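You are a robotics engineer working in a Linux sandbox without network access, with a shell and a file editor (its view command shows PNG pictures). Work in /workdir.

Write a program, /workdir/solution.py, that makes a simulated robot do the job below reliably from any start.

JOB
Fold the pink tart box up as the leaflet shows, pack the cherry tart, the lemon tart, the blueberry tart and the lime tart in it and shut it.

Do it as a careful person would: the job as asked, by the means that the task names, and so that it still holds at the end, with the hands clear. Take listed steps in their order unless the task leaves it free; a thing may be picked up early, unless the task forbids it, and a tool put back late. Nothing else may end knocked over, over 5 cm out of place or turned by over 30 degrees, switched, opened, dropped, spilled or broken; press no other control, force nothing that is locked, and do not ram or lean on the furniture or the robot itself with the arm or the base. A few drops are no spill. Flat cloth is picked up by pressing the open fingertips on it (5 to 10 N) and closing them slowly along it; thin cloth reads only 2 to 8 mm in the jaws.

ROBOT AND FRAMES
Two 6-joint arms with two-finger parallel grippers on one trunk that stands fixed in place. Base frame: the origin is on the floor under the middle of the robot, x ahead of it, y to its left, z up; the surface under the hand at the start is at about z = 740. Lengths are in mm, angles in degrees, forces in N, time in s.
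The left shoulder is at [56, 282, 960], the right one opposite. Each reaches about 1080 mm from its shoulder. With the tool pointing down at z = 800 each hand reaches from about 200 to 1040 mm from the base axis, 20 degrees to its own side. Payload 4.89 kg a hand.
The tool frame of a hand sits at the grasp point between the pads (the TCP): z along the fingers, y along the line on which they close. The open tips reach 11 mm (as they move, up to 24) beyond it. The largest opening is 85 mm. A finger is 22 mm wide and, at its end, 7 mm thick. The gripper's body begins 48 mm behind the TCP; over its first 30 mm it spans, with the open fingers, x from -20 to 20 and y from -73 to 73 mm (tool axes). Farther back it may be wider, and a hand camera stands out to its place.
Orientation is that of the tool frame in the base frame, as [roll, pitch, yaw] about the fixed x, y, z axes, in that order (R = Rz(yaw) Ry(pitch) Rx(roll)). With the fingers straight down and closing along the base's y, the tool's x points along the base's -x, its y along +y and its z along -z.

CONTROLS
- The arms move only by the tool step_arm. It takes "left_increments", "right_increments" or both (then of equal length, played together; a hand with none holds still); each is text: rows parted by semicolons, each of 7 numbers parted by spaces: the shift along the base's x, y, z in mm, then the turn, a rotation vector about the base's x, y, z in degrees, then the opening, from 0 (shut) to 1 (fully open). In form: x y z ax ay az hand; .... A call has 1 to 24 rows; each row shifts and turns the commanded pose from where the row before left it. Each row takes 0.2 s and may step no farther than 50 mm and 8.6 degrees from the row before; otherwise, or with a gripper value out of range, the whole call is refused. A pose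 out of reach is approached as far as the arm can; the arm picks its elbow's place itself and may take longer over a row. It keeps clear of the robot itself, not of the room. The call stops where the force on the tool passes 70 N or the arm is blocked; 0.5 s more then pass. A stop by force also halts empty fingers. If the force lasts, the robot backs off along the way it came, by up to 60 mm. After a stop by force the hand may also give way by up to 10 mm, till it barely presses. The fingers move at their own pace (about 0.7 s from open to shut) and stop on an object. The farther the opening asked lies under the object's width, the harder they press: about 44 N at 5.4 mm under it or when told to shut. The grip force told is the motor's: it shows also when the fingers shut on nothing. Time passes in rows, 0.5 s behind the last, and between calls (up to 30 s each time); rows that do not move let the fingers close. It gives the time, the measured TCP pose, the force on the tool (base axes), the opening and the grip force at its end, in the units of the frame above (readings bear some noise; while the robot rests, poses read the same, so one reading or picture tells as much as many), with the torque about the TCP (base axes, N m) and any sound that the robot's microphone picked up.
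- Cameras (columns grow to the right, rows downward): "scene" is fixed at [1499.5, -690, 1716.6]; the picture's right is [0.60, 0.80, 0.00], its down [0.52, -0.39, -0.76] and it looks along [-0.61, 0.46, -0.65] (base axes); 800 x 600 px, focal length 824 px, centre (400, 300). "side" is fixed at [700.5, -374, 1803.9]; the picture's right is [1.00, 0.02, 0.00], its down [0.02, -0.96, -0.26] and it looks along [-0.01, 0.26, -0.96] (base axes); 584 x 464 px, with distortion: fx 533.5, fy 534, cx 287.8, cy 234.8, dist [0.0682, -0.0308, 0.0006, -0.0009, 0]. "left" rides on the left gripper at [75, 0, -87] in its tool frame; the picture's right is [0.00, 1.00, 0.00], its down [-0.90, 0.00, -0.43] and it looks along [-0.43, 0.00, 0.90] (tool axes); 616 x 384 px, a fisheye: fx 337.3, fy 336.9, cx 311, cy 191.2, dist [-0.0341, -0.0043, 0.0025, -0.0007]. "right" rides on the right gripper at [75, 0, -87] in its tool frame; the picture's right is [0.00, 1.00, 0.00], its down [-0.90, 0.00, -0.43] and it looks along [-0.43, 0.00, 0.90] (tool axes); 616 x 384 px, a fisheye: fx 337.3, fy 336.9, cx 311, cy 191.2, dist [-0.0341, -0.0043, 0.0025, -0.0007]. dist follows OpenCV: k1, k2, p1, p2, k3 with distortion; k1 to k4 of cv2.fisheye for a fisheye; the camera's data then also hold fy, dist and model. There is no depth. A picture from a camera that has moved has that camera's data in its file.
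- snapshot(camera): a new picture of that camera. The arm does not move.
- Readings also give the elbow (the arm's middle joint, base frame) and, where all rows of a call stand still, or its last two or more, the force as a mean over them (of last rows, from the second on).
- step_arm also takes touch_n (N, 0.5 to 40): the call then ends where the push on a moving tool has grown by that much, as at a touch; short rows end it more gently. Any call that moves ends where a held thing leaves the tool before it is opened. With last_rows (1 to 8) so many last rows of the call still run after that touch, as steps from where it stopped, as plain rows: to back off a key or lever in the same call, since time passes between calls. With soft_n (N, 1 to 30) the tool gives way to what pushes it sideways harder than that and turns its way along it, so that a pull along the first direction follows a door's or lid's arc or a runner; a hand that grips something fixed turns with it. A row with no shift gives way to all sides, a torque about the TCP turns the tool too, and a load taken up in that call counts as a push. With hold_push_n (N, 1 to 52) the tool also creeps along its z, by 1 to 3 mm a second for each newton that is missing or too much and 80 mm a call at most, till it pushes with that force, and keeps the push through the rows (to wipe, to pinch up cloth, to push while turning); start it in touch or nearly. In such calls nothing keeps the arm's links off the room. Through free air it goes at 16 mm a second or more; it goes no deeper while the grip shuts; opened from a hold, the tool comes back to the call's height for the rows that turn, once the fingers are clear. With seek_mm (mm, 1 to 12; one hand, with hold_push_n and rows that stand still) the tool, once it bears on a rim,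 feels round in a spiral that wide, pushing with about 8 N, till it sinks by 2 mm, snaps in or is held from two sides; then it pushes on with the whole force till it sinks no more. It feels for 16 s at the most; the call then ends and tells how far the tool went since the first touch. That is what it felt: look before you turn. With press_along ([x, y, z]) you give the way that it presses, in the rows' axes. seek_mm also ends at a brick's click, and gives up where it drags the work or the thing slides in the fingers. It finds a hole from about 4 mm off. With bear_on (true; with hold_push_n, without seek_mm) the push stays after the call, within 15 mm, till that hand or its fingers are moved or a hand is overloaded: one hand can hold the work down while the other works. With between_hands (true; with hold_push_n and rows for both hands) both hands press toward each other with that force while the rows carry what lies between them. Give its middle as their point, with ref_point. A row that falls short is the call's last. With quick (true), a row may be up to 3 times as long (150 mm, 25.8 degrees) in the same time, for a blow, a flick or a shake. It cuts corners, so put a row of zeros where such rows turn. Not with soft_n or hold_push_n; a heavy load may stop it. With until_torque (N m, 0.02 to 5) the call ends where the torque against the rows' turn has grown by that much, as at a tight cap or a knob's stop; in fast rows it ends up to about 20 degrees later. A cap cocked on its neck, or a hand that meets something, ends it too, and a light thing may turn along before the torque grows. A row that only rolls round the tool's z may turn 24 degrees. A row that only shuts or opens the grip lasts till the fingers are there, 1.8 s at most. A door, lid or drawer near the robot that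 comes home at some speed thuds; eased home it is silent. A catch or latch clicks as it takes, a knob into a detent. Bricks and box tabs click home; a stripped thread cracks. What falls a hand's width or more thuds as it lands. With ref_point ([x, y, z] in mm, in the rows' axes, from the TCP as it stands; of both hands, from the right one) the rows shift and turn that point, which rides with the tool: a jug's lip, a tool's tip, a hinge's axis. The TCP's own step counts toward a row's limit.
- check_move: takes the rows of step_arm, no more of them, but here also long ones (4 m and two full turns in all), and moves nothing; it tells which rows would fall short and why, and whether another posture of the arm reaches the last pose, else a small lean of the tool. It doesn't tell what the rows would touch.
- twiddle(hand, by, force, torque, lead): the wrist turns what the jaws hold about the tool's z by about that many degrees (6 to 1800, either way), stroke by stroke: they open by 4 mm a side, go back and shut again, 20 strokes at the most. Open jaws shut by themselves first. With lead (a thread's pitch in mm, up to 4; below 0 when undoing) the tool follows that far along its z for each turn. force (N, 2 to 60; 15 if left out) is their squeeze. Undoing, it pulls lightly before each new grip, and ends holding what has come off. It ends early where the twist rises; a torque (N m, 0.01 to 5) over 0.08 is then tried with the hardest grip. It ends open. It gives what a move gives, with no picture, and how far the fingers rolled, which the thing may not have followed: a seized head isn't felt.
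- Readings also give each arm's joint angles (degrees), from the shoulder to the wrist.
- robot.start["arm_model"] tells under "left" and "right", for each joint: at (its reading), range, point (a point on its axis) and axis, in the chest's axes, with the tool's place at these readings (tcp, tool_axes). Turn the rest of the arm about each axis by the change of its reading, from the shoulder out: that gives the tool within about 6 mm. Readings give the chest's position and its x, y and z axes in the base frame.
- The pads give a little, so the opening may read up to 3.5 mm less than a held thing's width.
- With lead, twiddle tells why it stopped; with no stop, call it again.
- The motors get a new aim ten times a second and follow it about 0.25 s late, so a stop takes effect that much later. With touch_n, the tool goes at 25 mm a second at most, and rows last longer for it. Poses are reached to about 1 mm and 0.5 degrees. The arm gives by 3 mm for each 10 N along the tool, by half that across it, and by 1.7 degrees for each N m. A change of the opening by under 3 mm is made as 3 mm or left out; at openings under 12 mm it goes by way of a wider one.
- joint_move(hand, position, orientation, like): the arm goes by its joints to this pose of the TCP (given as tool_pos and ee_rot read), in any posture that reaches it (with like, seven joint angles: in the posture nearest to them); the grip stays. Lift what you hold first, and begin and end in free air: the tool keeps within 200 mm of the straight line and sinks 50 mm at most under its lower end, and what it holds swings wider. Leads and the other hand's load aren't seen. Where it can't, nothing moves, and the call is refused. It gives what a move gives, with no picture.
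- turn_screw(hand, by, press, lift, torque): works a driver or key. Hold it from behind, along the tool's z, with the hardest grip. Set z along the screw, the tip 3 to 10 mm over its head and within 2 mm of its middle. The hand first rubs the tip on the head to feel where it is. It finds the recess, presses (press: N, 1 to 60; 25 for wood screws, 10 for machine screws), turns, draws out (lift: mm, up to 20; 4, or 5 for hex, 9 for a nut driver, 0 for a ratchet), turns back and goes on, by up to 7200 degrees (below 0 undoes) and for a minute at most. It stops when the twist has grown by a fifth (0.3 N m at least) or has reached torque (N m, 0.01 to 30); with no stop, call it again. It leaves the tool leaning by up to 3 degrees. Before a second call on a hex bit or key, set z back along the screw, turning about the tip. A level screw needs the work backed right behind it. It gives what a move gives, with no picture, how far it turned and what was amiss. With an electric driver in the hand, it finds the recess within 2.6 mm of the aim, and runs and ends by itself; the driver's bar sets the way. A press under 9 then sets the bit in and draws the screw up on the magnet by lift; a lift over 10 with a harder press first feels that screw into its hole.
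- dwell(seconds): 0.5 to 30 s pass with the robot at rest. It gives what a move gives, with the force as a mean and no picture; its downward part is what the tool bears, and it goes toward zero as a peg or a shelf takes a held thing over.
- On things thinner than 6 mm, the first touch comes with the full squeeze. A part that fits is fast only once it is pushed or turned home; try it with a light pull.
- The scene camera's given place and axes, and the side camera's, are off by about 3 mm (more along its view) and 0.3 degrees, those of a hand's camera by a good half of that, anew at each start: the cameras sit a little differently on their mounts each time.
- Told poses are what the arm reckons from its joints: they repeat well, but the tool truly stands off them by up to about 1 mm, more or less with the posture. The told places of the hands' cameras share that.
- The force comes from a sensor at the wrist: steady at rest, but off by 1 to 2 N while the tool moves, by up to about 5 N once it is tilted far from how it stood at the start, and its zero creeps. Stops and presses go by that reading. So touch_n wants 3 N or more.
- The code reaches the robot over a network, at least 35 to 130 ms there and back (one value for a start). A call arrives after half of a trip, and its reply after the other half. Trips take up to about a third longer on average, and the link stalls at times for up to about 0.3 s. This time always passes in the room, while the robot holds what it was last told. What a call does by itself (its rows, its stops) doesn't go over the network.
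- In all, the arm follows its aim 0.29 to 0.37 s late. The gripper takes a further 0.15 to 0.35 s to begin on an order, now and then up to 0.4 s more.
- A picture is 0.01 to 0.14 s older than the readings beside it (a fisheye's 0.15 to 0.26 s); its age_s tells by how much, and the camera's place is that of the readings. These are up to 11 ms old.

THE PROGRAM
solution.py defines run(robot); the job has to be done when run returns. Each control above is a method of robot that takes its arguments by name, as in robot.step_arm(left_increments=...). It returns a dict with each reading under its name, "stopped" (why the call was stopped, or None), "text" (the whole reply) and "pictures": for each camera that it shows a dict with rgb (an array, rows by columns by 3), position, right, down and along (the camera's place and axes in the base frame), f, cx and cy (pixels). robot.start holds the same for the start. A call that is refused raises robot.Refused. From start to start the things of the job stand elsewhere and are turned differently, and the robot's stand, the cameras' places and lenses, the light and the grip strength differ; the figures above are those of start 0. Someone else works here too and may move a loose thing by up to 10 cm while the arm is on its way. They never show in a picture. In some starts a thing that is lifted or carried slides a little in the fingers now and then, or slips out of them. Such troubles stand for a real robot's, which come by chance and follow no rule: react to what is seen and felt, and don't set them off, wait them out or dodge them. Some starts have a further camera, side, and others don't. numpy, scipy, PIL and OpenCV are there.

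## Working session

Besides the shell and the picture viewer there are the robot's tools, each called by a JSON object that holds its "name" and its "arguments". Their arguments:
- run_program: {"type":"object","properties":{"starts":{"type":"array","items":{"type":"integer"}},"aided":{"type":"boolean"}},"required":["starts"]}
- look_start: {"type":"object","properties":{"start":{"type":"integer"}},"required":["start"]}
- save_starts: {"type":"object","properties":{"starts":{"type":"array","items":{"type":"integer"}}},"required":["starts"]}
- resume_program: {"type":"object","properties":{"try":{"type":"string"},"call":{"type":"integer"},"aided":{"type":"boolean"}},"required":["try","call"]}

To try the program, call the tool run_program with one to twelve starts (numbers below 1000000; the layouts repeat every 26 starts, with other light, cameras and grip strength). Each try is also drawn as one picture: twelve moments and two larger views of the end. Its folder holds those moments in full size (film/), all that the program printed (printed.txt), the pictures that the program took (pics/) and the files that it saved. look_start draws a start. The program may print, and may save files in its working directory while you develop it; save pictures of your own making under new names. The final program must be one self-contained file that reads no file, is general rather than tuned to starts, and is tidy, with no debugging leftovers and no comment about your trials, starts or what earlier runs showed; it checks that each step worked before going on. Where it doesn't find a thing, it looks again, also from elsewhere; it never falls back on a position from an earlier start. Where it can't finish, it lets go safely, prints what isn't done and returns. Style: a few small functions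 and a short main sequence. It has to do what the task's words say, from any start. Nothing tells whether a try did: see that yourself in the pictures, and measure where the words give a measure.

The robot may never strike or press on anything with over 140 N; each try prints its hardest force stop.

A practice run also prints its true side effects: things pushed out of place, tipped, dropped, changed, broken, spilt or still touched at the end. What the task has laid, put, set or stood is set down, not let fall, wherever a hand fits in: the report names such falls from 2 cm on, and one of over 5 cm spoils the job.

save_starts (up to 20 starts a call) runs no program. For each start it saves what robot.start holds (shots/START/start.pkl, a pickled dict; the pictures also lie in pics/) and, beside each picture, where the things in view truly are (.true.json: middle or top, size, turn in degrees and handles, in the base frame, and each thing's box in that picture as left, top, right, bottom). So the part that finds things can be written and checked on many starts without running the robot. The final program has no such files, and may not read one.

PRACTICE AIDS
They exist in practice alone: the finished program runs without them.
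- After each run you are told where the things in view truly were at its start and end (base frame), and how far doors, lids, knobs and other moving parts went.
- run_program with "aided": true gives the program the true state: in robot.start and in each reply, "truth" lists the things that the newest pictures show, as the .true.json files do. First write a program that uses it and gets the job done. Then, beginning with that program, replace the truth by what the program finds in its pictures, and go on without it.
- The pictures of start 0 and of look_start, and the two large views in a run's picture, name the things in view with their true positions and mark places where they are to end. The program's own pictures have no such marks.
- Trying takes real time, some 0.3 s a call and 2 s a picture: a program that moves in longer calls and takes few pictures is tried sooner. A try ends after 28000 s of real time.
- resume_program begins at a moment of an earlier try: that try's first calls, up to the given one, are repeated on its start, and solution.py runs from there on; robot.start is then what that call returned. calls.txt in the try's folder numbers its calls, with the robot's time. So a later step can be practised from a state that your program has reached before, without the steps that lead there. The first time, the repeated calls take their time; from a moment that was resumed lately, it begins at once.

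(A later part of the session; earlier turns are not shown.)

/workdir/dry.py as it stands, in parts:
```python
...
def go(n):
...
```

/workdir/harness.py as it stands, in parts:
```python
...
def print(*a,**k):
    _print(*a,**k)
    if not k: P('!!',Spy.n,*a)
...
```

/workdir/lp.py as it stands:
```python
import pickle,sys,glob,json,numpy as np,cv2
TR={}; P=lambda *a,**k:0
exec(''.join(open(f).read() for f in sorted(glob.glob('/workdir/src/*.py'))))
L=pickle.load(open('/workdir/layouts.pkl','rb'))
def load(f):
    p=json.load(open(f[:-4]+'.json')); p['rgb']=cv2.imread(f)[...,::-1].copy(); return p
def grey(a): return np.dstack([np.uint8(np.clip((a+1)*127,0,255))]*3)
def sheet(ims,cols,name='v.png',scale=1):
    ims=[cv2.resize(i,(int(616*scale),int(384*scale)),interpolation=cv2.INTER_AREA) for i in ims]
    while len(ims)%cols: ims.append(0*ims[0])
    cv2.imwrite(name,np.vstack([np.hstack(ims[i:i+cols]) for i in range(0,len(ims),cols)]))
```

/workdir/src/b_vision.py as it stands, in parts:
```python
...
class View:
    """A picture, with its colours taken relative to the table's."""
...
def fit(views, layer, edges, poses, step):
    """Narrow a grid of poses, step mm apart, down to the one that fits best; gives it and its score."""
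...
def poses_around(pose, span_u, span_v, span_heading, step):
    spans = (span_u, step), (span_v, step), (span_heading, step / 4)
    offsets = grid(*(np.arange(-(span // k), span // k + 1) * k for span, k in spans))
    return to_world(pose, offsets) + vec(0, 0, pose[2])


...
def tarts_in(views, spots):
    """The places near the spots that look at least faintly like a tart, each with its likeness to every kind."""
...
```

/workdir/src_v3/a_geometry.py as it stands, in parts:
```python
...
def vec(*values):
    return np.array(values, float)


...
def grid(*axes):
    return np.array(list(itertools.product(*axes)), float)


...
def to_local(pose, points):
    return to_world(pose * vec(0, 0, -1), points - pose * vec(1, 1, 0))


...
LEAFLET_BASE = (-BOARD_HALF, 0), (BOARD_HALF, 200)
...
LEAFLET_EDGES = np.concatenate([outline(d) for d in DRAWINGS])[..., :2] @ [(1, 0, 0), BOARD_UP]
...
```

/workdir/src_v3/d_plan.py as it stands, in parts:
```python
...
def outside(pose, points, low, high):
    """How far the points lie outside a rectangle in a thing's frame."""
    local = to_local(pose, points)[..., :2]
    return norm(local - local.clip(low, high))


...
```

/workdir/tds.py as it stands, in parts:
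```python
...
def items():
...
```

```bash
cd /workdir && for s in 092_start291:520 083_start124:505; do d=${s%:*}; n=${s#*:}; awk -v n=$n 'NR>n {printf "%s:%s%.1f ", $1, ($4=="step_arm"?"":substr($4,1,2)), $2-p} {p=$2}' runs/$d/calls.txt; echo; ls runs/$d/pics | grep png | tail -22 | tr '\n' ' '; echo; done
```

```text
521:2.3 522:dw1.1 523:sn0.1 524:1.2 525:1.9 526:1.7 527:1.8 528:1.5 529:1.4 530:1.3 531:4.9 532:1.4 533:1.3 534:1.4 535:1.4 536:1.3 537:1.4 538:1.4 539:1.4 540:1.3 541:1.4 542:1.4 543:1.3 544:1.4 545:1.4 546:1.7 547:1.4 548:5.0 549:dw1.1 550:sn0.1 551:2.6 552:dw1.1 553:sn0.1 554:4.1 555:dw1.0 556:sn0.1 557:1.7 558:2.2 559:dw1.0 560:sn0.1 561:2.3 562:dw1.1 563:sn0.0 564:1.3 565:1.8 566:1.8 567:1.6 568:1.5 569:1.4 570:1.3 571:5.6 572:3.6 573:1.8 574:1.5 575:5.6 576:1.1 577:dw1.1 578:sn0.1 579:2.7 580:dw1.1 581:sn0.1 582:5.8 583:1.0 584:4.7 585:dw1.1 586:sn0.1 587:3.8 588:4.0 589:5.5 590:1.0 591:1.8 592:3.7 593:1.8 594:1.6 595:2.1 596:2.4 597:1.6 598:2.9 599:1.2 600:4.7 601:2.8 602:dw1.2 603:sn0.1 604:5.0 
517_right.png 520_right.png 523_right.png 539_right.png 542_right.png 545_right.png 549_right.png 552_right.png 566_right.png 569_right.png 572_right.png 575_right.png 578_right.png 606_right.png 609_right.png 612_right.png 616_right.png 619_right.png 635_right.png 638_right.png 643_left.png 661_right.png 
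506:1.4 507:1.7 508:1.8 509:1.4 510:1.7 511:1.2 512:1.2 513:3.3 514:1.2 515:1.2 516:1.3 517:1.2 518:1.2 519:1.2 520:1.3 521:1.2 522:1.2 523:1.2 524:1.2 525:1.3 526:1.2 527:1.2 528:1.7 529:1.2 530:3.0 531:dw1.1 532:sn0.0 533:2.6 534:dw1.0 535:sn0.0 536:3.8 537:dw1.1 538:sn0.0 539:1.5 540:2.0 541:dw1.0 542:sn0.1 543:2.0 544:dw1.1 545:sn0.2 546:1.0 547:1.7 548:2.0 549:1.6 550:1.5 551:1.2 552:1.2 553:5.4 554:3.5 555:1.6 556:1.4 557:3.2 558:dw1.1 559:sn0.0 560:2.4 561:dw1.0 562:sn0.1 563:2.2 564:dw1.1 565:sn0.0 566:4.5 567:dw1.1 568:sn0.0 569:2.1 570:dw1.0 571:sn0.0 572:2.0 573:1.9 574:dw1.0 575:sn0.1 576:1.4 577:1.7 578:1.8 579:1.4 580:1.5 581:1.2 582:1.2 583:5.4 584:3.5 585:1.6 586:1.4 587:5.4 588:1.1 589:dw1.0 590:sn0.0 591:2.5 592:dw1.1 593:sn0.0 594:2.4 595:dw1.0 596:sn0.0 597:4.0 598:dw1.0 599:sn0.1 600:2.1 601:dw1.0 602:sn0.0 603:1.1 604:1.7 605:1.8 606:1.6 607:1.6 608:1.3 609:1.2 610:5.4 611:3.4 612:2.1 613:1.4 614:3.2 615:dw1.1 616:sn0.0 617:2.5 618:dw1.1 619:sn0.0 620:2.3 621:dw1.1 622:sn0.0 623:5.1 624:dw1.1 625:sn0.0 626:2.0 627:dw1.1 628:sn0.0 629:1.2 630:1.6 631:1.7 632:1.6 633:2.0 634:dw2.5 635:1.2 636:1.2 637:1.3 638:5.4 639:5.4 640:4.0 641:1.5 642:1.4 643:5.4 644:1.1 645:dw1.0 646:sn0.0 647:2.4 648:dw1.1 649:sn0.0 650:5.6 651:0.8 652:5.2 653:dw1.1 654:sn0.0 655:3.6 656:3.9 657:5.4 658:0.8 659:1.7 660:3.8 661:1.7 662:1.4 663:2.0 664:2.2 665:1.4 666:2.9 667:1.1 668:5.2 669:2.6 670:dw1.1 671:sn0.0 672:4.5 
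597_right.png 600_right.png 615_right.png 618_right.png 621_right.png 624_right.png 627_right.png 631_right.png 647_right.png 650_right.png 653_right.png 656_right.png 659_right.png 673_right.png 676_right.png 679_right.png 682_right.png 686_right.png 704_right.png 707_right.png 712_left.png 730_right.png 
```

```bash
cd /workdir && python3 -c "
from lp import *
fs=['runs/092_start291/pics/%d_right.png'%n for n in (578,606,612)]+['runs/092_start286/pics/%d_right.png'%n for n in (576,583,613)]
sheet([cv2.imread(f) for f in fs],3,scale=0.8)"
```

```text
(no output)
```

View /workdir/v.png

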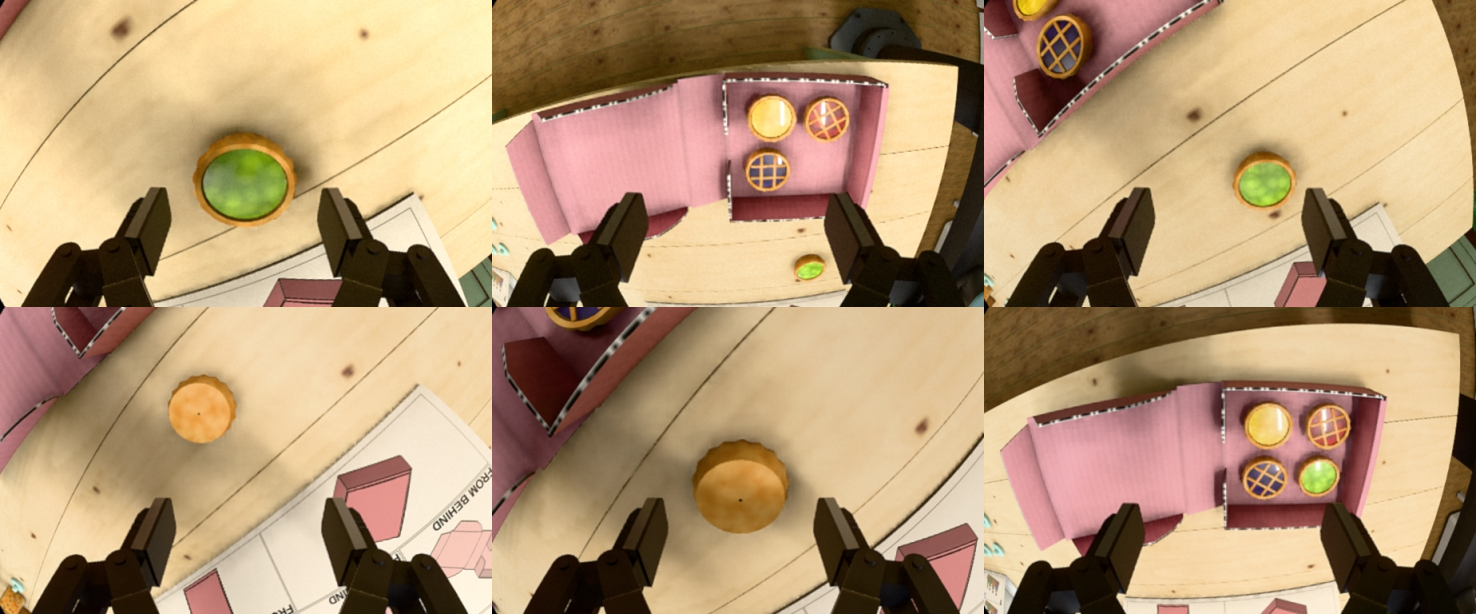

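```bash
cd /workdir && python3 -c "
from lp import *
fs=['runs/092_start286/pics/%s.png'%n for n in ('165_left','169_left','188_right','203_right','206_right','221_right','226_right','229_right','243_right')]
sheet([cv2.imread(f) for f in fs],3,scale=0.8)"; awk 'NR>150 && NR<240 {printf "%s:%s%.1f ", $1, ($4=="step_arm"?"":substr($4,1,2)), $2-p} {p=$2}' runs/092_start286/calls.txt
```

```text
151:1.5 152:5.4 153:2.5 154:3.5 155:dw1.1 156:sn0.0 157:sn0.1 158:6.1 159:5.9 160:5.4 161:2.7 162:2.5 163:3.3 164:1.7 165:dw1.1 166:sn0.0 167:sn0.1 168:7.2 169:3.2 170:dw1.1 171:sn0.0 172:2.3 173:dw1.1 174:sn0.0 175:2.4 176:1.7 177:1.7 178:1.5 179:1.9 180:1.3 181:1.2 182:5.5 183:2.7 184:1.7 185:1.5 186:dw1.1 187:sn0.0 188:1.8 189:5.5 190:2.1 191:dw1.0 192:sn0.1 193:2.2 194:dw1.0 195:sn0.1 196:1.9 197:1.7 198:1.7 199:1.3 200:1.7 201:1.3 202:1.3 203:5.5 204:5.5 205:1.8 206:1.5 207:dw1.1 208:sn0.0 209:4.4 210:dw1.0 211:sn0.1 212:3.6 213:2.5 214:5.3 215:dw1.1 216:sn0.1 217:1.7 218:1.9 219:2.0 220:2.1 221:4.3 222:2.7 223:3.0 224:2.3 225:4.6 226:3.4 227:5.5 228:1.1 229:2.3 230:dw1.0 231:sn0.1 232:2.4 233:dw1.1 234:sn0.0 235:3.5 236:2.5 237:5.7 238:dw1.0 239:sn0.1 
```

View /workdir/v.png

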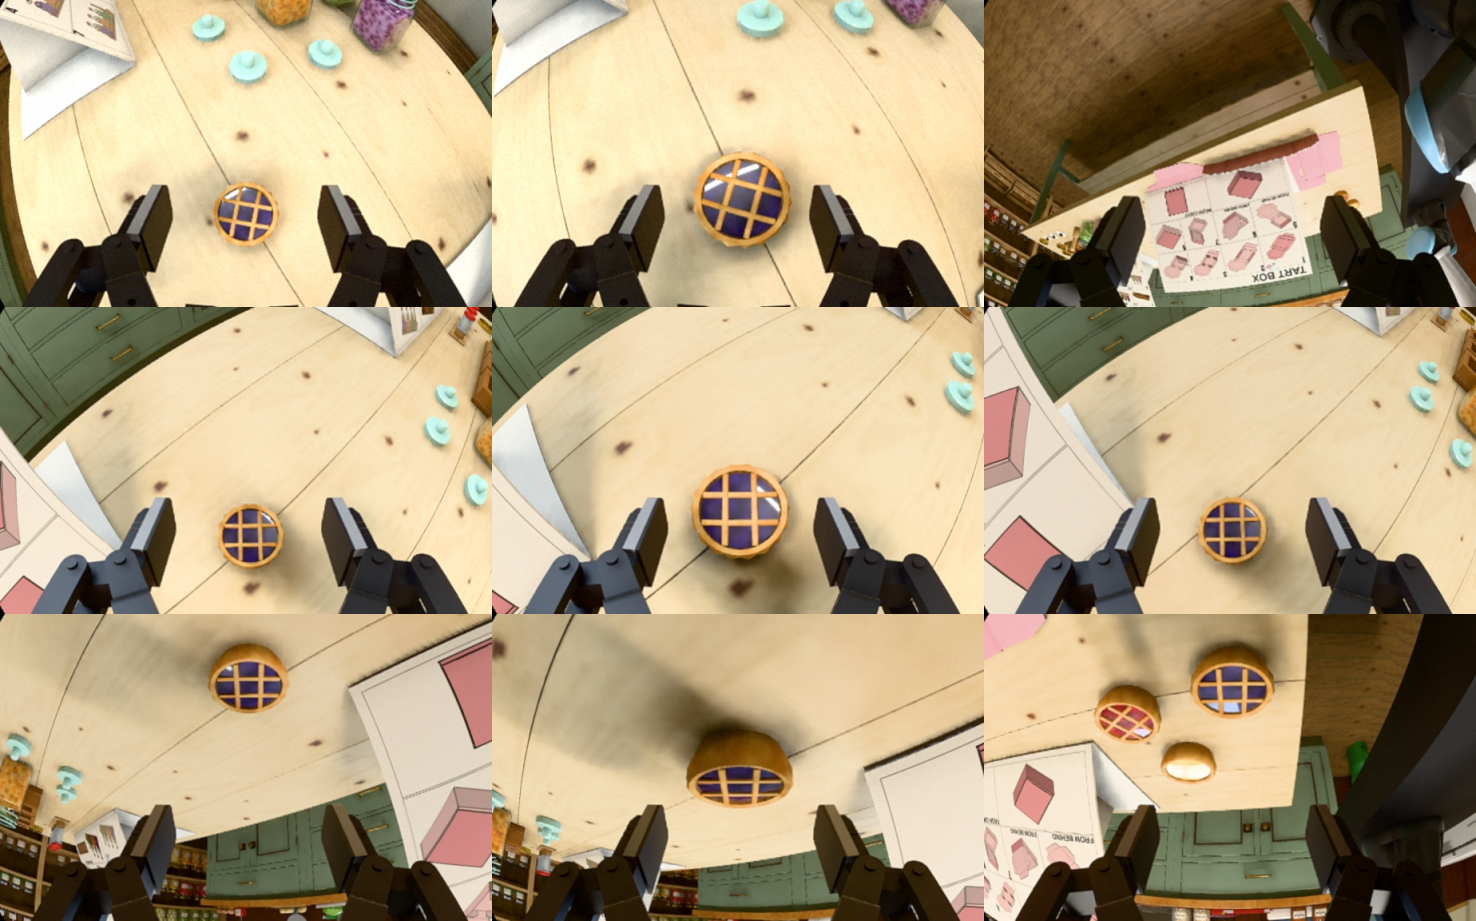

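```bash
cd /workdir && python3 -c "
from lp import *
fs=['runs/092_start286/pics/%03d_right.png'%n for n in (16,20,23,40,45,48,65,69,124,129,144,247)]
sheet([cv2.imread(f) for f in fs],4,scale=0.62)"; awk 'NR>10 && NR<130 {printf "%s:%s%.1f ", $1, ($4=="step_arm"?"":substr($4,1,2)), $2-p} {p=$2}' runs/092_start286/calls.txt
```

```text
11:2.9 12:dw1.0 13:sn0.1 14:14.1 15:dw1.1 16:sn0.0 17:2.2 18:dw1.1 19:sn0.0 20:1.8 21:1.7 22:1.9 23:1.7 24:1.5 25:1.3 26:1.3 27:5.4 28:2.7 29:1.7 30:1.5 31:dw1.1 32:sn0.0 33:1.9 34:3.5 35:dw1.0 36:sn0.1 37:2.2 38:dw1.0 39:sn0.1 40:1.9 41:1.7 42:2.1 43:1.7 44:1.7 45:1.3 46:1.3 47:5.5 48:5.5 49:1.7 50:1.4 51:dw1.1 52:sn0.0 53:4.5 54:dw1.1 55:sn0.0 56:3.1 57:5.5 58:1.5 59:2.5 60:dw1.0 61:sn0.1 62:1.8 63:1.9 64:1.9 65:2.1 66:4.3 67:3.6 68:3.1 69:2.3 70:3.7 71:2.5 72:6.4 73:0.8 74:2.5 75:dw1.1 76:sn0.0 77:2.6 78:dw1.0 79:sn0.1 80:5.4 81:2.1 82:dw1.1 83:4.9 84:1.9 85:1.2 86:4.5 87:dw1.1 88:sn0.0 89:6.4 90:1.9 91:dw1.1 92:sn0.0 93:6.4 94:1.9 95:dw1.0 96:sn0.1 97:6.6 98:2.9 99:dw1.0 100:sn0.1 101:5.8 102:1.5 103:dw1.0 104:sn0.0 105:2.1 106:1.8 107:1.9 108:1.5 109:1.7 110:1.2 111:1.3 112:5.5 113:2.7 114:1.7 115:1.5 116:dw1.1 117:sn0.0 118:6.0 119:1.3 120:dw1.1 121:sn0.0 122:sn0.1 123:4.8 124:5.4 125:6.3 126:2.7 127:3.4 128:4.7 129:1.7 
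```

View /workdir/v.png

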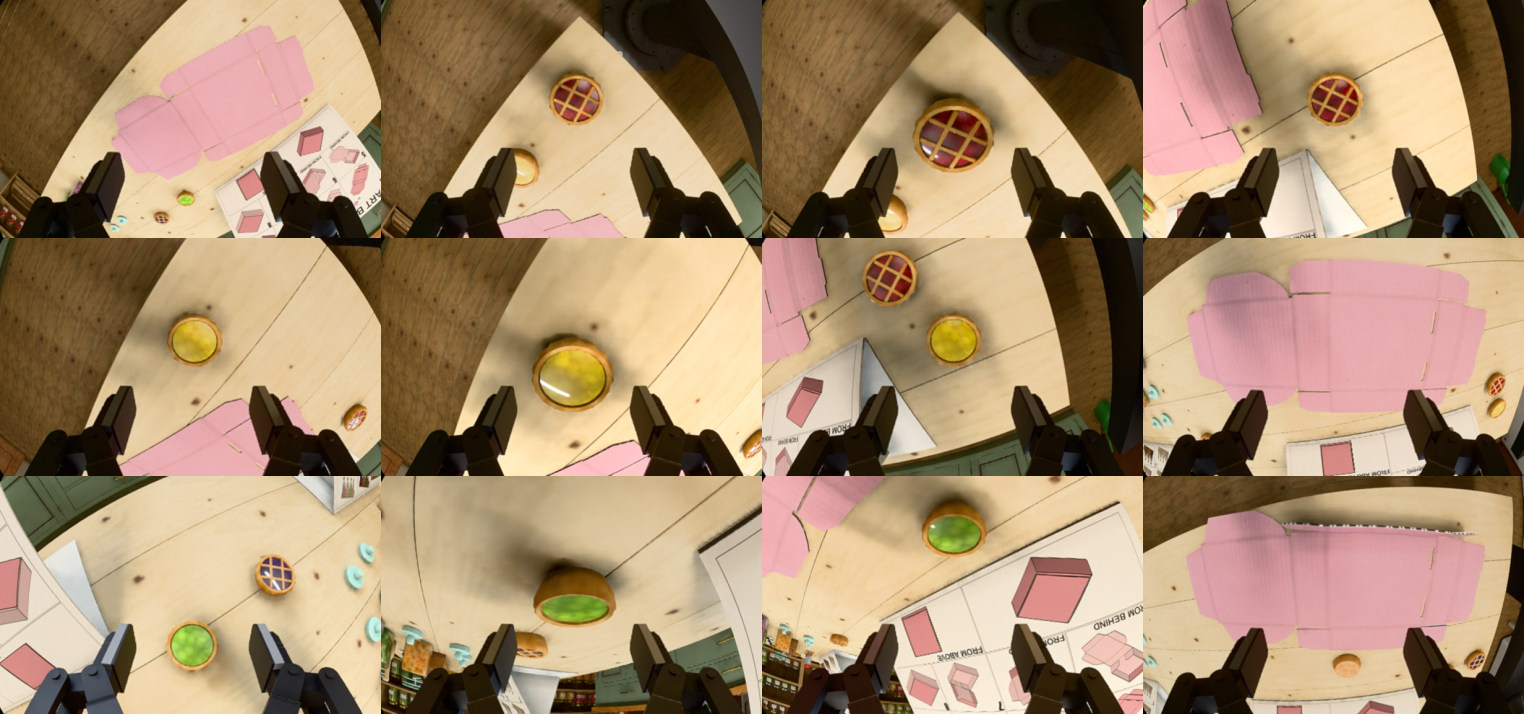

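```bash
cd /workdir && python3 -c "
from lp import *
ims=[cv2.imread('runs/092_start286/pics/%03d_scene.png'%n)[150:460,170:670] for n in (148,159,187,198)]+[cv2.imread('runs/092_start286/pics/%03d_right.png'%n) for n in (160,199)]
sheet(ims,2,scale=1.1)"
```

```text
(no output)
```

View /workdir/v.png

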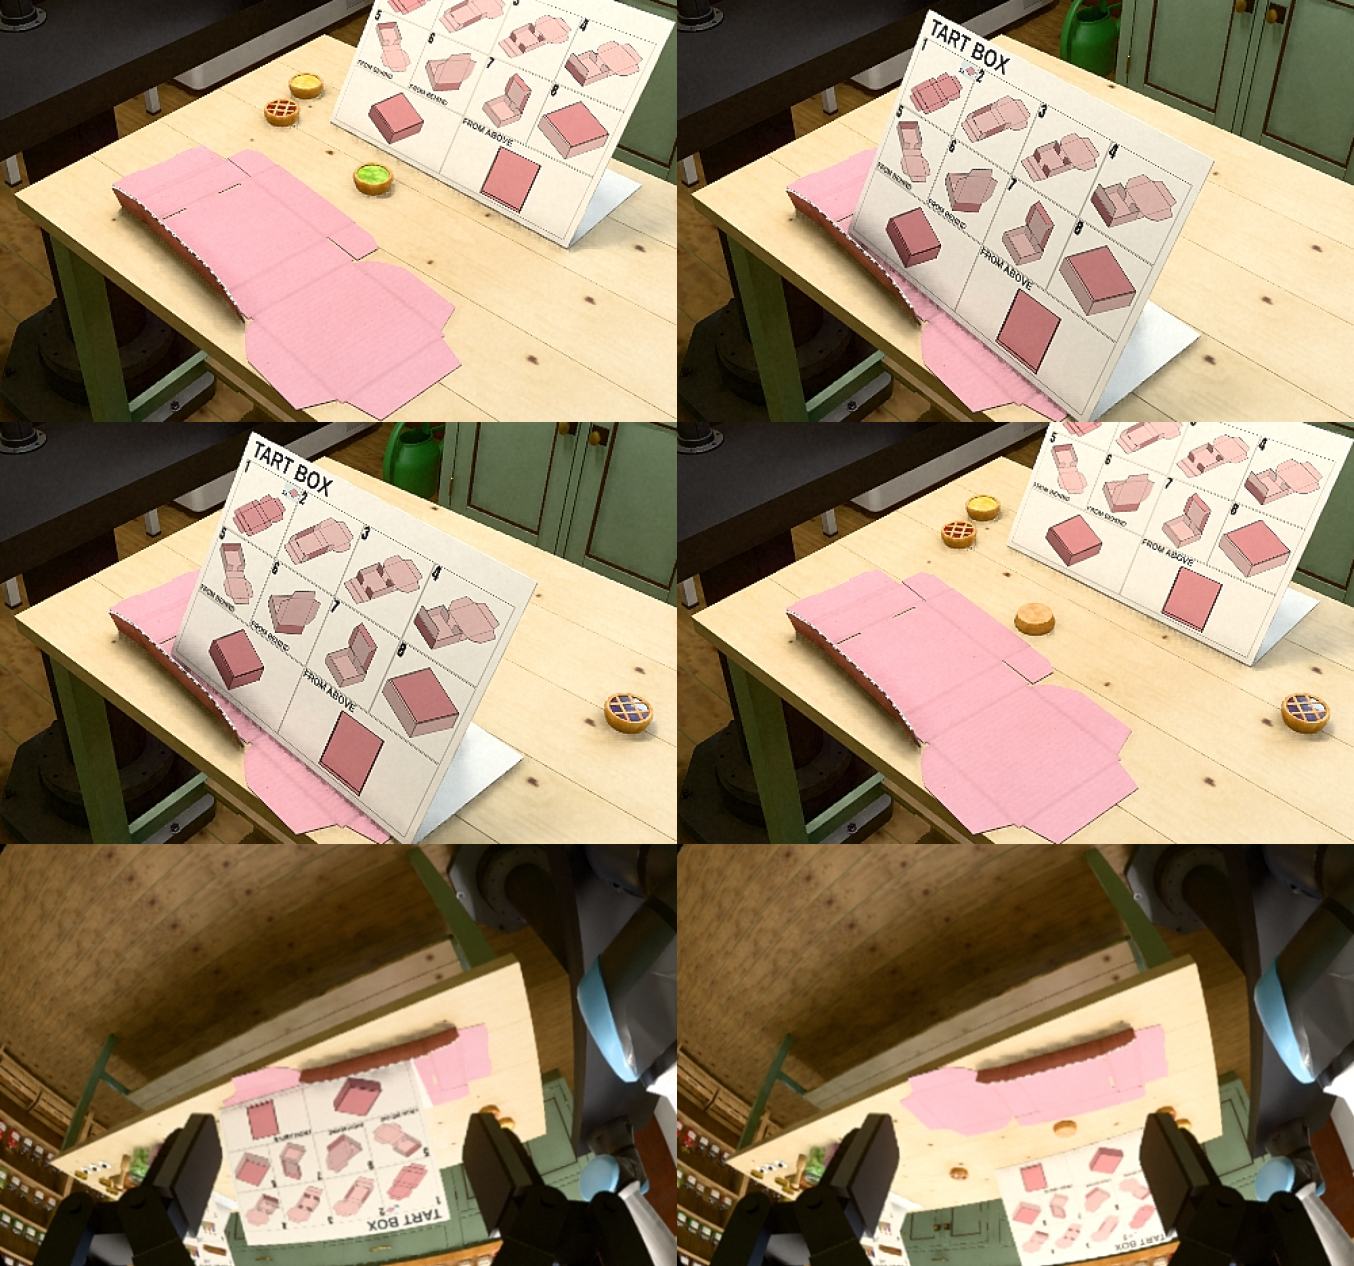

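```bash
cd /workdir && cat dry.py; cat > t26.py <<'E'
from lp import *
d='runs/092_start286/pics/'
class R: pass
r=R(); print({k:(np.round(v,0) if not isinstance(v,dict) else {a:np.round(b) for a,b in v.items()}) for k,v in L[0].items()} if isinstance(L[0],dict) else L[0])
E
python3 t26.py
```

```text
"""offline dry run: ideal robot, truth instead of vision; reports the least margins per step"""
import pickle,sys,glob,traceback
from multiprocessing import Pool
TR={}; P=lambda *a,**k:0
exec(''.join(open(f).read() for f in sorted(glob.glob('src/*.py'))))
SRC=''.join(open(f).read() for f in sorted(glob.glob('src/*.py'))).split('\n')
L=pickle.load(open('layouts.pkl','rb'))
class R: Refused=KeyError; start={}
class Dry(Rig):
    def take_measured_aim(s,side): pass
    def tip(s,side): return s.aims[side][:3].copy()
    def wait(s,*a): pass
    def look(s,*c): return [0]
    def read(s,side,w): return max(s.aims[side][6],3) if w=='gripper_width' else 1
    def press(s): pass
    def force(s,side):
        f=sys._getframe(1); s.clicks=2
        if 'idle =' in SRC[f.f_lineno-1]: return vec(0,0,0)
        if f.f_code.co_name=='push_foot': return vec(50,0,0)
        return vec(*f.f_locals['out'][:2],0)*9 if 'out' in f.f_locals else vec(0,0,10)
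    def move(s,side,aims,step=35,**o):
        path=[s.aims[side]]
        for g in unwound(side,aims):
            c=g-path[-1]; path+=list(np.linspace(path[-1],g,2+int(max(norm(c[:3])/30,norm(c[3:6])/7)))[1:])
        path=np.array(path); s.aims[side]=path[-1]; fn=[f.name for f in traceback.extract_stack() if f.name not in('move','work','approach')][-2:]
        c,r,sp=arm_shape(side,path); cur=[f.f_locals['name'] for f,_ in traceback.walk_stack(sys._getframe()) if f.f_code.co_name in('put_aside','pack')]; ob=s.obstacles(cur[0]) if cur else np.concatenate([t+TART_RINGS[4] for t in s.tarts.values()]+[np.zeros((1,3))-999])
        for k,m in (('reach',np.min(sp)),('leaf',(board_gap(s.leaflet,c)-r).min()),('arms',arms_apart(*(path,s.aims[-side][None])[::side]).min()),('obst',(KDTree(ob).query(c)[0]-r).min())):
            key=(s.step,k)
            if m<s.M.get(key,(99,))[0]: s.M[key]=(m,HAND[side][0],fn[-1] if fn[-1] not in('travel','rise') else '/'.join(fn))
        return False
def go(n):
    tb,b,l,T=L[n]; g=globals(); rig=Dry(R); rig.M={}; out=[]
    rig.table,rig.box,rig.leaflet,rig.tarts=tb,b.copy(),l,dict(T)
    try: rig.work_pose=plan_work_pose(tb,l)
    except Failed as e: return n,[e],{}
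    rig.stops=plan_hauls(tb,b,rig.work_pose)
    g['fit_box']=lambda rig,v:rig.box.copy(); g['update_tarts']=lambda rig,*a:set(rig.tarts); g['fit']=lambda *a:(rig.leaflet,1); g['contrast']=lambda *a:[1]; g['likeness']=lambda *a:np.ones((1,1))
    def conf(rig,f,s=RIGHT): overview(rig,s); rig.folds.update(f)
    def fe(rig,side,at,length): rig.approach(side,at(length+10,0),0); return 0
    def sq(rig,side): rig.aims[side][6]=TART_GRIP
    def cx(rig,side,pose,real=g.setdefault('_coax',coax)):
        real(rig,side,pose); nm=min(rig.tarts,key=lambda k:norm(rig.tarts[k]-pose[:3])); d=(rig.tarts[nm]-shoulder(side))*vec(1,1,0); out.append(f'coax {HAND[side]} {norm(d):.0f}'); rig.tarts[nm]=rig.tarts[nm]-28*d/norm(d)
    g['coax']=cx
    seq=itertools.cycle([False,True]); g['squeeze']=sq; g['lies_at']=lambda rig,u,v:(overview(rig),next(seq))[1]
    g['confirm']=conf; g['check_shut']=overview; g['feel_edge']=fe
    for st,*a in STEPS[1:]:
        rig.step=st.__name__+''.join(str(x)[:3] for x in a[:1]); rig.cur=a[0] if a else None; rig.tartstep=rig.cur in PLACES
        try:
            if st is true_up: overview(rig,LEFT)
            else: st(rig,*a)
        except Failed as e:
            out.append(f'FAIL {rig.step} {e}')
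            break
    return n,out,rig.M
if __name__=='__main__':
    lim=dict(reach=1,leaf=3,arms=float(sys.argv[1]),obst=0); agg={}
    for n,out,M in Pool(2).map(go,eval(sys.argv[2]) if len(sys.argv)>2 else range(26),1):
        if out: print(n,*out)
        for (st,k),(m,h,fn) in M.items():
            if m<lim[k] and fn!='move_leaflet': agg.setdefault((k,st,h,fn),[]).append((round(m),n))
    for k,v in sorted(agg.items()): print(*k,len(v),*['%d:%d'%x[::-1] for x in sorted(v)[:7]])
(array([ 234.  , -239.75,    0.  ]), array([636.    ,   3.75  , -14.8125]), array([649.    , 180.75  ,  -0.9375]), {'cherry': array([ 314., -185.,    0.]), 'lemon': array([ 431., -176.,    0.]), 'blueberry': array([1084.,  146.,    0.]), 'lime': array([950., 133.,   0.])})
```

```bash
cd /workdir && cat > t26.py <<'E'
import dry,sys,numpy as np
from dry import *
def ph(rig,name,real=dry.plan_handover):
    spot,stand=real(rig,name)
    loc={k:to_local(stand,t)[:2].round() for k,t in rig.tarts.items()}
    print(CUR,name,'stand rel',to_local(rig.leaflet,stand)[:2].round(),round(stand[2]-rig.leaflet[2]),'gaps',{k:(round(outside(stand,t,*LEAFLET_BASE)-27.5),loc[k]) for k,t in rig.tarts.items() if outside(stand,t,*LEAFLET_BASE)<90},'spot',round(outside(stand,spot,*LEAFLET_BASE)-27.5),round(outside(rig.leaflet,spot,*LEAFLET_BASE)-27.5),flush=True)
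    return spot,stand
dry.plan_handover=ph
for n in eval(sys.argv[1]):
    CUR=n; r=go(n)
    if r[1]: print(n,r[1])
E
OMP_NUM_THREADS=1 python3 t26.py '(0,1,2,5,20,23,25)'; python3 - <<'E'
import json,glob
for f in glob.glob('/workdir/shots/0/pics/*scene*true.json'):
    for t in (lambda j:j if isinstance(j,list) else j.get('things',j))(json.load(open(f))):
        if 'leaflet' in t['name'] or 'lime' in t['name']: print(t)
E
```

```text
0 blueberry stand rel [ 100. -220.] -25 gaps {'lime': (32, array([-270.,   48.]))} spot 36 82
2 ['coax right 1102']
5 lime stand rel [  -0. -320.] 0 gaps {'lemon': (40, array([-160.,  268.]))} spot 119 186
25 ['coax right 1092']
{'name': 'lime tart', 'centre': [950.0, 133.0, 750.0], 'size': [55.0, 55.0, 21.0], 'yaw': 46.0, 'tilt': 0, 'foot_top_z': [740.0, 761.0], 'box': [584, 365, 619, 396]}
{'name': 'box leaflet', 'centre': [665.0, 276.0, 873.0], 'size': [420.0, 193.0, 265.0], 'yaw': -2.0, 'tilt': 0, 'foot_top_z': [740.0, 1005.0], 'box': [436, 91, 676, 348]}
```

```bash
cd /workdir && cat > t27.py <<'E'
from lp import *
d='runs/092_start286/pics/'; V=lambda n:View(load(d+n+'.png'))
l0=L[0][2]
f=tarts_in([V('144_right')],vec(620,100,0)+grid(range(-300,300,5),range(-200,200,5),[0])); print([(p,max(k.values())) for p,k in f]); lime=f[0][0]
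for a,b in(('148_scene','149_right'),('159_scene','160_right'),('187_scene','188_right'),('198_scene','199_right')):
    p,s=fit([V(a),V(b)],'pink',LEAFLET_EDGES,poses_around(l0,160,400,32,16),16); print(p.round(1),round(s,2),to_local(p,lime).round())
print([(p,max(k.values())) for p,k in tarts_in([V('576_right')],lime+grid(range(-100,100,5),range(-100,100,5),[0]))])
print([(p,k) for p,k in tarts_in([V('583_right')],lime+grid(range(-100,100,5),range(-100,100,5),[0]))])
E
OMP_NUM_THREADS=1 python3 t27.py
```

```text
[(array([603., 115.,   0.]), np.float64(0.8909571203563738)), (array([788., 208.,   0.]), np.float64(0.048995271208582325)), (array([566., 225.,   0.]), np.float64(0.04715776798283322))]
[665.5 188.   -3. ] 0.14 [-59. -76.   0.]
[ 689.2 -163.7   -5.1] 0.16 [-111.  270.    0.]
[ 689.5 -163.2   -5.4] 0.17 [-112.  269.    0.]
[ 6.678e+02  1.922e+02 -3.000e-01] 0.15 [-64. -78.   0.]
[(array([609.,  71.,   0.]), np.float64(1.6037140873889246))]
[(array([610.,  69.,   0.]), {'cherry': np.float64(1.4289557494225638), 'lemon': np.float64(1.5199203818265397), 'blueberry': np.float64(1.179860439945799), 'lime': np.float64(1.2685227944092559)})]
```

```bash
cd /workdir
cat tds2.py; echo ----; cat tlr.py; echo ----; cat tl5.py; echo ----; cat tt5.py; echo ---; cat tt6.py; echo ---; cat tt7.py; echo ---; cat t20.py; echo ---; cat t23.py
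```

```text
"""hover and in-box samples, from the runs' pictures"""
__name__,me='x',__name__; exec(open('/workdir/tds.py').read())
def go(d):
    cv2.setNumThreads(1); s=int(d.split('start')[1]); T=L[s%26][3]; pos=[]; neg=[]; done={n:0 for n in T}
    for f in sorted(glob.glob(d+'/pics/*_right.png'))[4:]:
        c=json.load(open(f[:-4]+'.json')); R_=np.array([c['right'],c['down'],c['along']]); x=-0.9*R_[1]-0.43*R_[2]; z=-0.43*R_[1]+0.9*R_[2]
        tip=np.array(c['position'])-75*x+111*z-[0,0,740]
        for n,t in T.items():
            if norm((tip-t)[:2])<25 and 20<tip[2]<125 and done[n]<2:
                done[n]+=1; v=View(load(f)); G=t+grid(range(-8,9),range(-8,9),[0]); k=likeness(v,G).max(0); top=G[np.argsort(-k)[:25]]
                pos.append((f,'hover',n,float(k.max()),raw(v,top),top[0]))
                sp=t+grid(*[range(-135,135,5)]*2,[0]); k=likeness(v,sp).max(0); keep=np.min([norm(sp-p) for p in list(T.values())+[p for p,kk in tarts_in([v],sp) if max(kk.values())>-.2]],0)>45; sp=sp[keep]; k=k[keep]
                cc=np.vstack([sp[np.argsort(-k)[:80]],sp[np.argsort(-k)[80::24]]]); neg.append((f,'hover',raw(v,cc),cc))
    return pos,neg
if me=='__main__':
    from multiprocessing import Pool
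    __name__=me; go.__module__='__main__'
    ds={d.split('start')[1]:d for d in sorted(glob.glob('runs/*'),key=lambda d:len(glob.glob(d+'/pics/*.png'))) if os.path.exists(d+'/pics/007_right.png')}
    R=Pool(2).map(go,ds.values(),1); pos,neg=pickle.load(open('tds0.pkl','rb'))
    def good(p):
        c=np.array(json.load(open(p[0][:-4]+'.json'))['position'])-p[5]-[0,0,740]; return c[2]/norm(c)>(0.55 if p[1]=='scene' else 0.75)
    pos=[p for p in pos if good(p)]+[p for r in R for p in r[0]]
    neg=[(f,k,a[m],c[m]) for f,k,a,c in neg for m in [np.min([norm(c-t) for t in L[int(re.search(r'(?:shots/|start)(\d+)',f)[1])%26][3].values()],0)>58]]+[p for r in R for p in r[1]]
    pickle.dump((pos,neg),open('tds1.pkl','wb')); print(len(pos),len(neg))
----
exec(open('lp.py').read())
pos,neg=pickle.load(open(sys.argv[1],'rb'))
class Fake:
    def __init__(s,a): s.a=a.astype(np.float32)
    def sample(s,l,p): return s.a[...,:3].copy() if l=='colour' else s.a[...,3 if l=='pink' else 4]
def report(fn):
    sc=lambda a: fn(Fake(a),np.zeros((len(a),3)))
    ps=[sc(p[4]) for p in pos]; P_=np.array([k.max() for k in ps]); N_=np.array([sc(n[2]).max() for n in neg]); pk=np.array([p[1] for p in pos]); pn=np.array([p[2] for p in pos]); nk=np.array([n[1] for n in neg])
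    for kind in('round','hand','scene','hover'):
        print(kind,(pk==kind).sum(),*['%s %s'%(n[:3],np.percentile(P_[(pk==kind)&(pn==n)],(0,3,10,50)).round(2)) for n in FILLINGS],'NEG',np.percentile(N_[nk==kind],(50,90,98,100)).round(2))
    print('wrong kind',sum(list(FILLINGS)[k.max(1).argmax()]!=p[2] for k,p in zip(ps,pos)),'missed at neg98',(P_<np.percentile(N_,98)).sum(),'at neg100',(P_<N_.max()).sum())
    return P_,N_,sc
def crops(P_,N_,sc,n=24):
    out=[]
    for f,pt,s in [(pos[i][0],pos[i][5],P_[i]) for i in np.argsort(P_)[:2*n]]+[(neg[i][0],neg[i][3][sc(neg[i][2]).max(0).argmax()],N_[i]) for i in np.argsort(-N_)[:n]]:
        p=load(f); v=View(p); v.layers['raw']=p['rgb'][...,::-1].copy(); im=v.sample('raw',(pt+grid(range(-52,52),range(-52,52),[18])).reshape(104,104,3))
        cv2.putText(im,'%.2f'%s,(2,12),0,.45,(255,0,0),1); out.append(im)
    cv2.imwrite('v.png',np.vstack([np.hstack(out[i:i+12]) for i in range(0,len(out),12)]))
if __name__=='__main__': crops(*report(likeness))
----
import sys,os; __name__='x'; exec(open('tlr.py').read())
def parts(view,spots):
    points = spots[:, None] + TART_RINGS.reshape(-1, 3)
    colours = view.sample("colour", points).reshape(len(spots), -1, 16, 3)
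    pink, crust = (view.sample(layer, points).reshape(len(spots), -1, 16) for layer in ("pink", "crust"))
    colours[:, -1][pink[:, -1] > 0] = 1
    colours /= np.median(colours[:, -1, :, 0], 1).clip(0.5)[:, None, None, None]
    quarters = colours[:, :3].reshape(-1, 3, 4, 4, 3).mean((1, 3))
    warmth = np.log((colours[..., 0] + 0.15) / (colours[..., 2] + 0.15))
    warmer = (warmth[:, 3] - np.median(warmth[:, -1:], 2)).clip(0, 0.3)
    ground = (1 - colours[:, -1].min(2)).clip(0.15, 0.6).mean(1)
    return np.c_[warmer.mean(1),warmer.mean(1).clip(0,.2),crust[:,3].mean(1),-crust[:,4].mean(1),-np.min([unlike(quarters, f, (0.5, 1, 1.6)) for f in FILLINGS.values()],0),-unlike(colours[:, 3], CRUST, (1, 1.5)),-ground-.5*pink[:,3].clip(0).mean(1)].astype(np.float32)
G=grid(np.arange(-27,28,1.5),np.arange(-27,28,1.5),[0]); G=G[norm(G)<28]
if not os.path.exists('tl5.pkl'):
    PP=[p for p in pickle.load(open('tds0.pkl','rb'))[0] if p[1]!='scene' and p[3]>-.4]+[p for p in pos if p[1]=='hover' and p[3]>-.5]; X=[]
    for p in PP:
        t=L[int(re.search(r'(?:shots/|start)(\d+)',p[0])[1])%26][3][p[2]]; v=View(load(p[0])); c=np.array(v.camera['position'])-t-[0,0,740]; X.append((p[1]=='hover',c[2]/norm(c),parts(v,t+G)))
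    pickle.dump(X,open('tl5.pkl','wb'))
X=pickle.load(open('tl5.pkl','rb')); H=np.array([x[0] for x in X]); XX=np.array([x[2] for x in X])
XP=np.array([parts(Fake(p[4]),np.zeros((25,3))) for p in pos if p[1]!='scene' and p[3]>-.5]); XN=[parts(Fake(n[2]),np.zeros((len(n[2]),3))) for n in neg if n[1]!='hover']
for w in [(0,0,.4,.25,1.5,1,1),(1.5,0,.9,.9,1.5,1,1),(1.5,0,.4,.25,1.5,1,1),(0,2.5,.4,.25,1.5,1,1),(0,2.5,.6,.6,1.5,1,1),(0,2.5,.6,.4,2,1,1),(0,2.5,.8,.6,2,1,1),(0,3,.6,.4,1.5,1,1),(0,4,.6,.4,2,1,1),(1,2,.6,.4,2,1,1),(0,3,.6,.4,1.5,.5,1),(0,3,.6,.4,1.5,1,.5),(0,3,.8,.3,1.5,1,1),(0,3,.4,.8,1.5,1,1)]:
    e=norm(G[(XX@w).argmax(1)]); p=(XP@w).max(1); n=np.array([(x@w).max() for x in XN])
    print(w,'far>12:',(e[~H]>12).sum(),'hover>6:',(e[H]>6).sum(),'>10:',(e[H]>10).sum(),'mean %.1f'%e[H].mean(),'pos',np.percentile(p,(0,1,3,10,50)).round(2),'neg',np.percentile(n,(50,90,98,100)).round(2),'miss',(p<np.percentile(n,99)).sum(),(p<n.max()).sum())
print(len(H)-H.sum(),H.sum(),len(XP))
----
import pickle,glob,sys,types,time,collections
from multiprocessing import Pool
exec(''.join(open(f).read() for f in sorted(glob.glob('src/[a-f]*.py'))))
_v2={}; s_=open('final_v2.py').read(); exec(s_[s_.index('def tarts_in'):s_.index("# ---------------------------------------------------------------- the arms' reach")].replace('def tarts_in','def old'))
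def new(views, spots):
    kinds_at = lambda places: np.max([likeness(view, places) for view in views], 0)
    likely = spots[np.argsort(-kinds_at(spots).max(0))[:len(spots) // 30]]
    spots = np.unique((likely[:, None] + grid(range(-3, 4), range(-3, 4), [0])).reshape(-1, 3), axis=0)
    kinds, found = kinds_at(spots), []
    while kinds.max() > FAINT:
        index = kinds.max(0).argmax()
        found.append((spots[index], dict(zip(FILLINGS, kinds[:, index]))))
        kinds[:, norm(spots - spots[index]) < 45] = -1
    return found
L=pickle.load(open('layouts.pkl','rb'))
def go(f):
    cv2.setNumThreads(1)
    PI=pickle.load(open(f,'rb')); C=collections.Counter(); notes=[]
    if not(len(PI)>4 and PI[0][0]<8 and PI[3][2]=='look_round' and PI[3][4]): return C,notes
    s=int(f.split('start')[1].split('/')[0]); tb,b,l,T=L[s%26]; V=[]; rng=np.random.default_rng(s)
    for p in PI[3:11]:
        if p[2]!='look_round': break
        V.append(View(p[3]))
    off=vec(*rng.uniform(-3,3,2),0)
    for fn in (new,):
        globals()['tarts_in']=fn; t0=time.process_time()
        rig=types.SimpleNamespace(table=tb+off,leaflet=l,tarts=dict.fromkeys(FILLINGS),packed=[])
        try:
            find_tarts(rig,[V[:k] for k in (2,5,8) if k<=len(V)],list(T)); e=max(norm(rig.tarts[n]-T[n]) for n in T); e2=max(min(norm(rig.tarts[n]-t) for t in T.values()) for n in T)
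            r='ok' if e<14 else 'swapped' if e2<14 else 'wrong'
        except Failed: r='more'
        C[fn.__name__,'survey',r]+=1; C[fn.__name__,'survey','cpu']+=time.process_time()-t0
        if r!='ok': notes.append((fn.__name__,s,r))
    for p in PI:
        TT={n:vec(*p[4][n+' tart']['centre']) for n in T if n+' tart' in p[4]}
        if p[2]=='tarts_round' and len(TT)==4:
            v=View(p[3]); c=p[3]; g=np.array(c['position'])+np.array(c['along'])*(c['position'][2]-750)/max(-c['along'][2],.5)
            rig.packed=[t*vec(1,1,0) for t in TT.values() if t[2]>752]; TT={n:t*vec(1,1,0) for n,t in TT.items() if t[2]<752}
            if not TT: continue
            n=min(TT,key=lambda n:norm(TT[n]-g))
            for d in (4,rng.uniform(20,90)):
                a=rng.uniform(0,360)
                for fn in (new,):
                    globals()['tarts_in']=fn; rig.tarts=dict(TT); rig.tarts[n]=TT[n]+d*vec(cos(a),sin(a),0)
                    seen=update_tarts(rig,[v],rig.tarts[n]+grid(*[range(-135,135,5)]*2,[0])); e=norm(rig.tarts[n]-TT[n])
                    C[fn.__name__,'still' if d==4 else 'moved','unseen' if n not in seen else 'ok' if e<6 else 'rough' if e<14 else 'wrong']+=1
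                    if any(norm(rig.tarts[k]-TT[k])>14 for k in seen-{n}): C[fn.__name__,'still' if d==4 else 'moved','other wrong']+=1
    return C,notes
if __name__=='__main__':
    fs={f.split('start')[1]:f for f in sorted(glob.glob('runs/0[5-9]*/pics.pkl'),key=lambda f:__import__('os').path.getsize(f))}
    C=collections.Counter(); N=[]
    for c,n in Pool(2).map(go,fs.values(),1): C+=c; N+=n
    for k in sorted(C,key=lambda k:k[1:]+k[:1]): print(k,round(C[k],1))
    print(N)
---
exec(open('lp.py').read())
import os
from multiprocessing import Pool
F={f"{h} {p}":90 for h in HAND.values() for p in("side","front ear","back ear","wing")}; F.update({"front":90,"inner wall":180,"flap":50,"back":28})
def go(d):
    cv2.setNumThreads(1); s=int(d.split('start')[1]); tb,b,l,T=L[s%26]; B=plan_work_pose(tb,l); rows=[]
    for f in sorted(glob.glob(d+'/pics/*_right.png'))[-27:-1]:
        c=json.load(open(f[:-4]+'.json'))
        if abs(c['position'][2]-740-301)>6: continue
        v=View(load(f)); B1,sc=fit([v],'card',box_edges(F),poses_around(B,36,36,9,12),12); B0,_=fit([v],'pink',box_edges(F),poses_around(B,36,36,9,12),12)
        rows.append([likeness(v,to_world(B1,vec(1.1*u,1.1*w,3)+grid(*[range(-12,13,2)]*2,[0]))).max() for u,w in PLACES.values()]+[sc,norm(B1-B0)])
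    return s,np.array(rows)
if __name__=='__main__':
    A=[]
    for s,r in Pool(2).map(go,[d for d in sorted(glob.glob('runs/08[35]*')+glob.glob('runs/092*')) if len(open(d+'/calls.txt').readlines())>450],1):
        a=np.sort(r[:,:4].ravel()); i=np.diff(a).argmax(); A.append((s,a[i],a[i+1],r[-1,:4].min(),r[:,4].min(),r[:,5].max()))
    A=np.array(A); np.set_printoptions(suppress=True,precision=2,linewidth=200)
    print(A[(A[:,3]<.5)|(A[:,5]>1)|(A[:,2]<.5)|(A[:,1]>-.5)]); sys.exit()
    for k,n in enumerate(['empty max','packed min','last min','box score','card-pink'],1): print(n,np.sort(A[:,k]))
---
"""survey on all stored runs: the best candidates"""
exec(open('lp.py').read())
import os
from multiprocessing import Pool
def go(d):
    cv2.setNumThreads(1); s=int(d.split('start')[1]); tb,b,l,T=L[s%26]; V=[View(load(d+'/pics/%03d_right.png'%k)) for k in(12,16)]
    spots=to_world(tb,grid(range(20,1000,6),range(20,620,6),[0])); spots=spots[(np.minimum(distance(LEFT,spots),distance(RIGHT,spots))<FARTHEST+45)&(outside(l,spots,(-210,0),(210,500))>10)]
    return [(round(float(max(k.values())),2),s,round(min(norm(p-t) for t in T.values())),*map(int,p[:2])) for p,k in tarts_in(V,spots)]
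if __name__=='__main__':
    ds={d.split('start')[1]:d for d in sorted(glob.glob('runs/*')) if all(os.path.exists(d+'/pics/%03d_right.png'%k) for k in(7,12,16))}
    R=sorted(sum(Pool(2).map(go,ds.values(),1),[]))
    print(len(ds),'false',[r for r in R if r[2]>12][::-1][:10]); print('true',[r[:3] for r in R if r[2]<=12][:30])
---
import pickle,sys,glob,numpy as np,cv2
TR={}; P=lambda *a,**k:0
exec(''.join(open(f).read() for f in sorted(glob.glob('src/*.py'))))
d=glob.glob('runs/090*')[0]
pics=pickle.load(open(d+'/pics.pkl','rb'))
for n,cam,fn,p,tr in pics:
    if n==153:
        v=View(p); t=vec(*tr['blueberry tart']['centre'][:2],0)
        np.set_printoptions(linewidth=200,precision=2,suppress=True)
        print(likeness(v,t+vec(1,-5,0)+grid(range(-5,6),range(-5,6),[0])).max(0).reshape(11,11))
        print(likeness(v,t+vec(31,9,0)+grid(range(-10,11,2),range(-10,11,2),[0])).max(0).reshape(11,11))
        for o in grid(range(5),range(5),[0]):
            f=tarts_in([v],t+o+grid(*[range(-135,135,5)]*2,[0]))
            print(o[:2],[((a-t)[:2],float(round(max(k.values()),2))) for a,k in f])
---
exec(open('lp.py').read())
import types
d='runs/092_start298/pics/'; fs=sorted(glob.glob(d+'*.png'))[4:15]; print([f[-13:] for f in fs])
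V=[View(load(f)) for f in fs]; first=V[:3]; views=V[3:5]
tb,b,l,T=L[12]
t,_=fit(first, "bright", TABLE_EDGES, poses_around(vec(300, -200, 0), 260, 400, 64, 24), 24)
t,sc=fit(first + views, "bright", TABLE_EDGES, poses_around(t, 200, 200, 24, 24), 24); print('table',t,sc,tb)
lf=fit(first[1:] + views, "pink", LEAFLET_EDGES, poses_around(to_world(t,[440,400,t[2]]), 320, 130, 24, 16), 16); print('leaf',lf,l)
G=grid(range(-10,11),range(-10,11),[0])
for n,p in T.items(): print(n,distance(RIGHT,p).round(),[float(likeness(v,p+G).max().round(2)) for v in V])
spots = to_world(t, grid(range(20, 1000, 6), range(20, 620, 6), [0]))
spots = spots[(np.minimum(distance(LEFT, spots), distance(RIGHT, spots)) < FARTHEST + 45) & (outside(lf[0], spots, (-BOARD_HALF, 0), (BOARD_HALF, 500)) > 10)]
print(len(spots),{n:norm(spots-p).min().round() for n,p in T.items()})
for k in (5,8,11): print(k,[(a[:2].round(),float(round(max(k.values()),2))) for a,k in tarts_in(V[3:k],spots)][:7])
```

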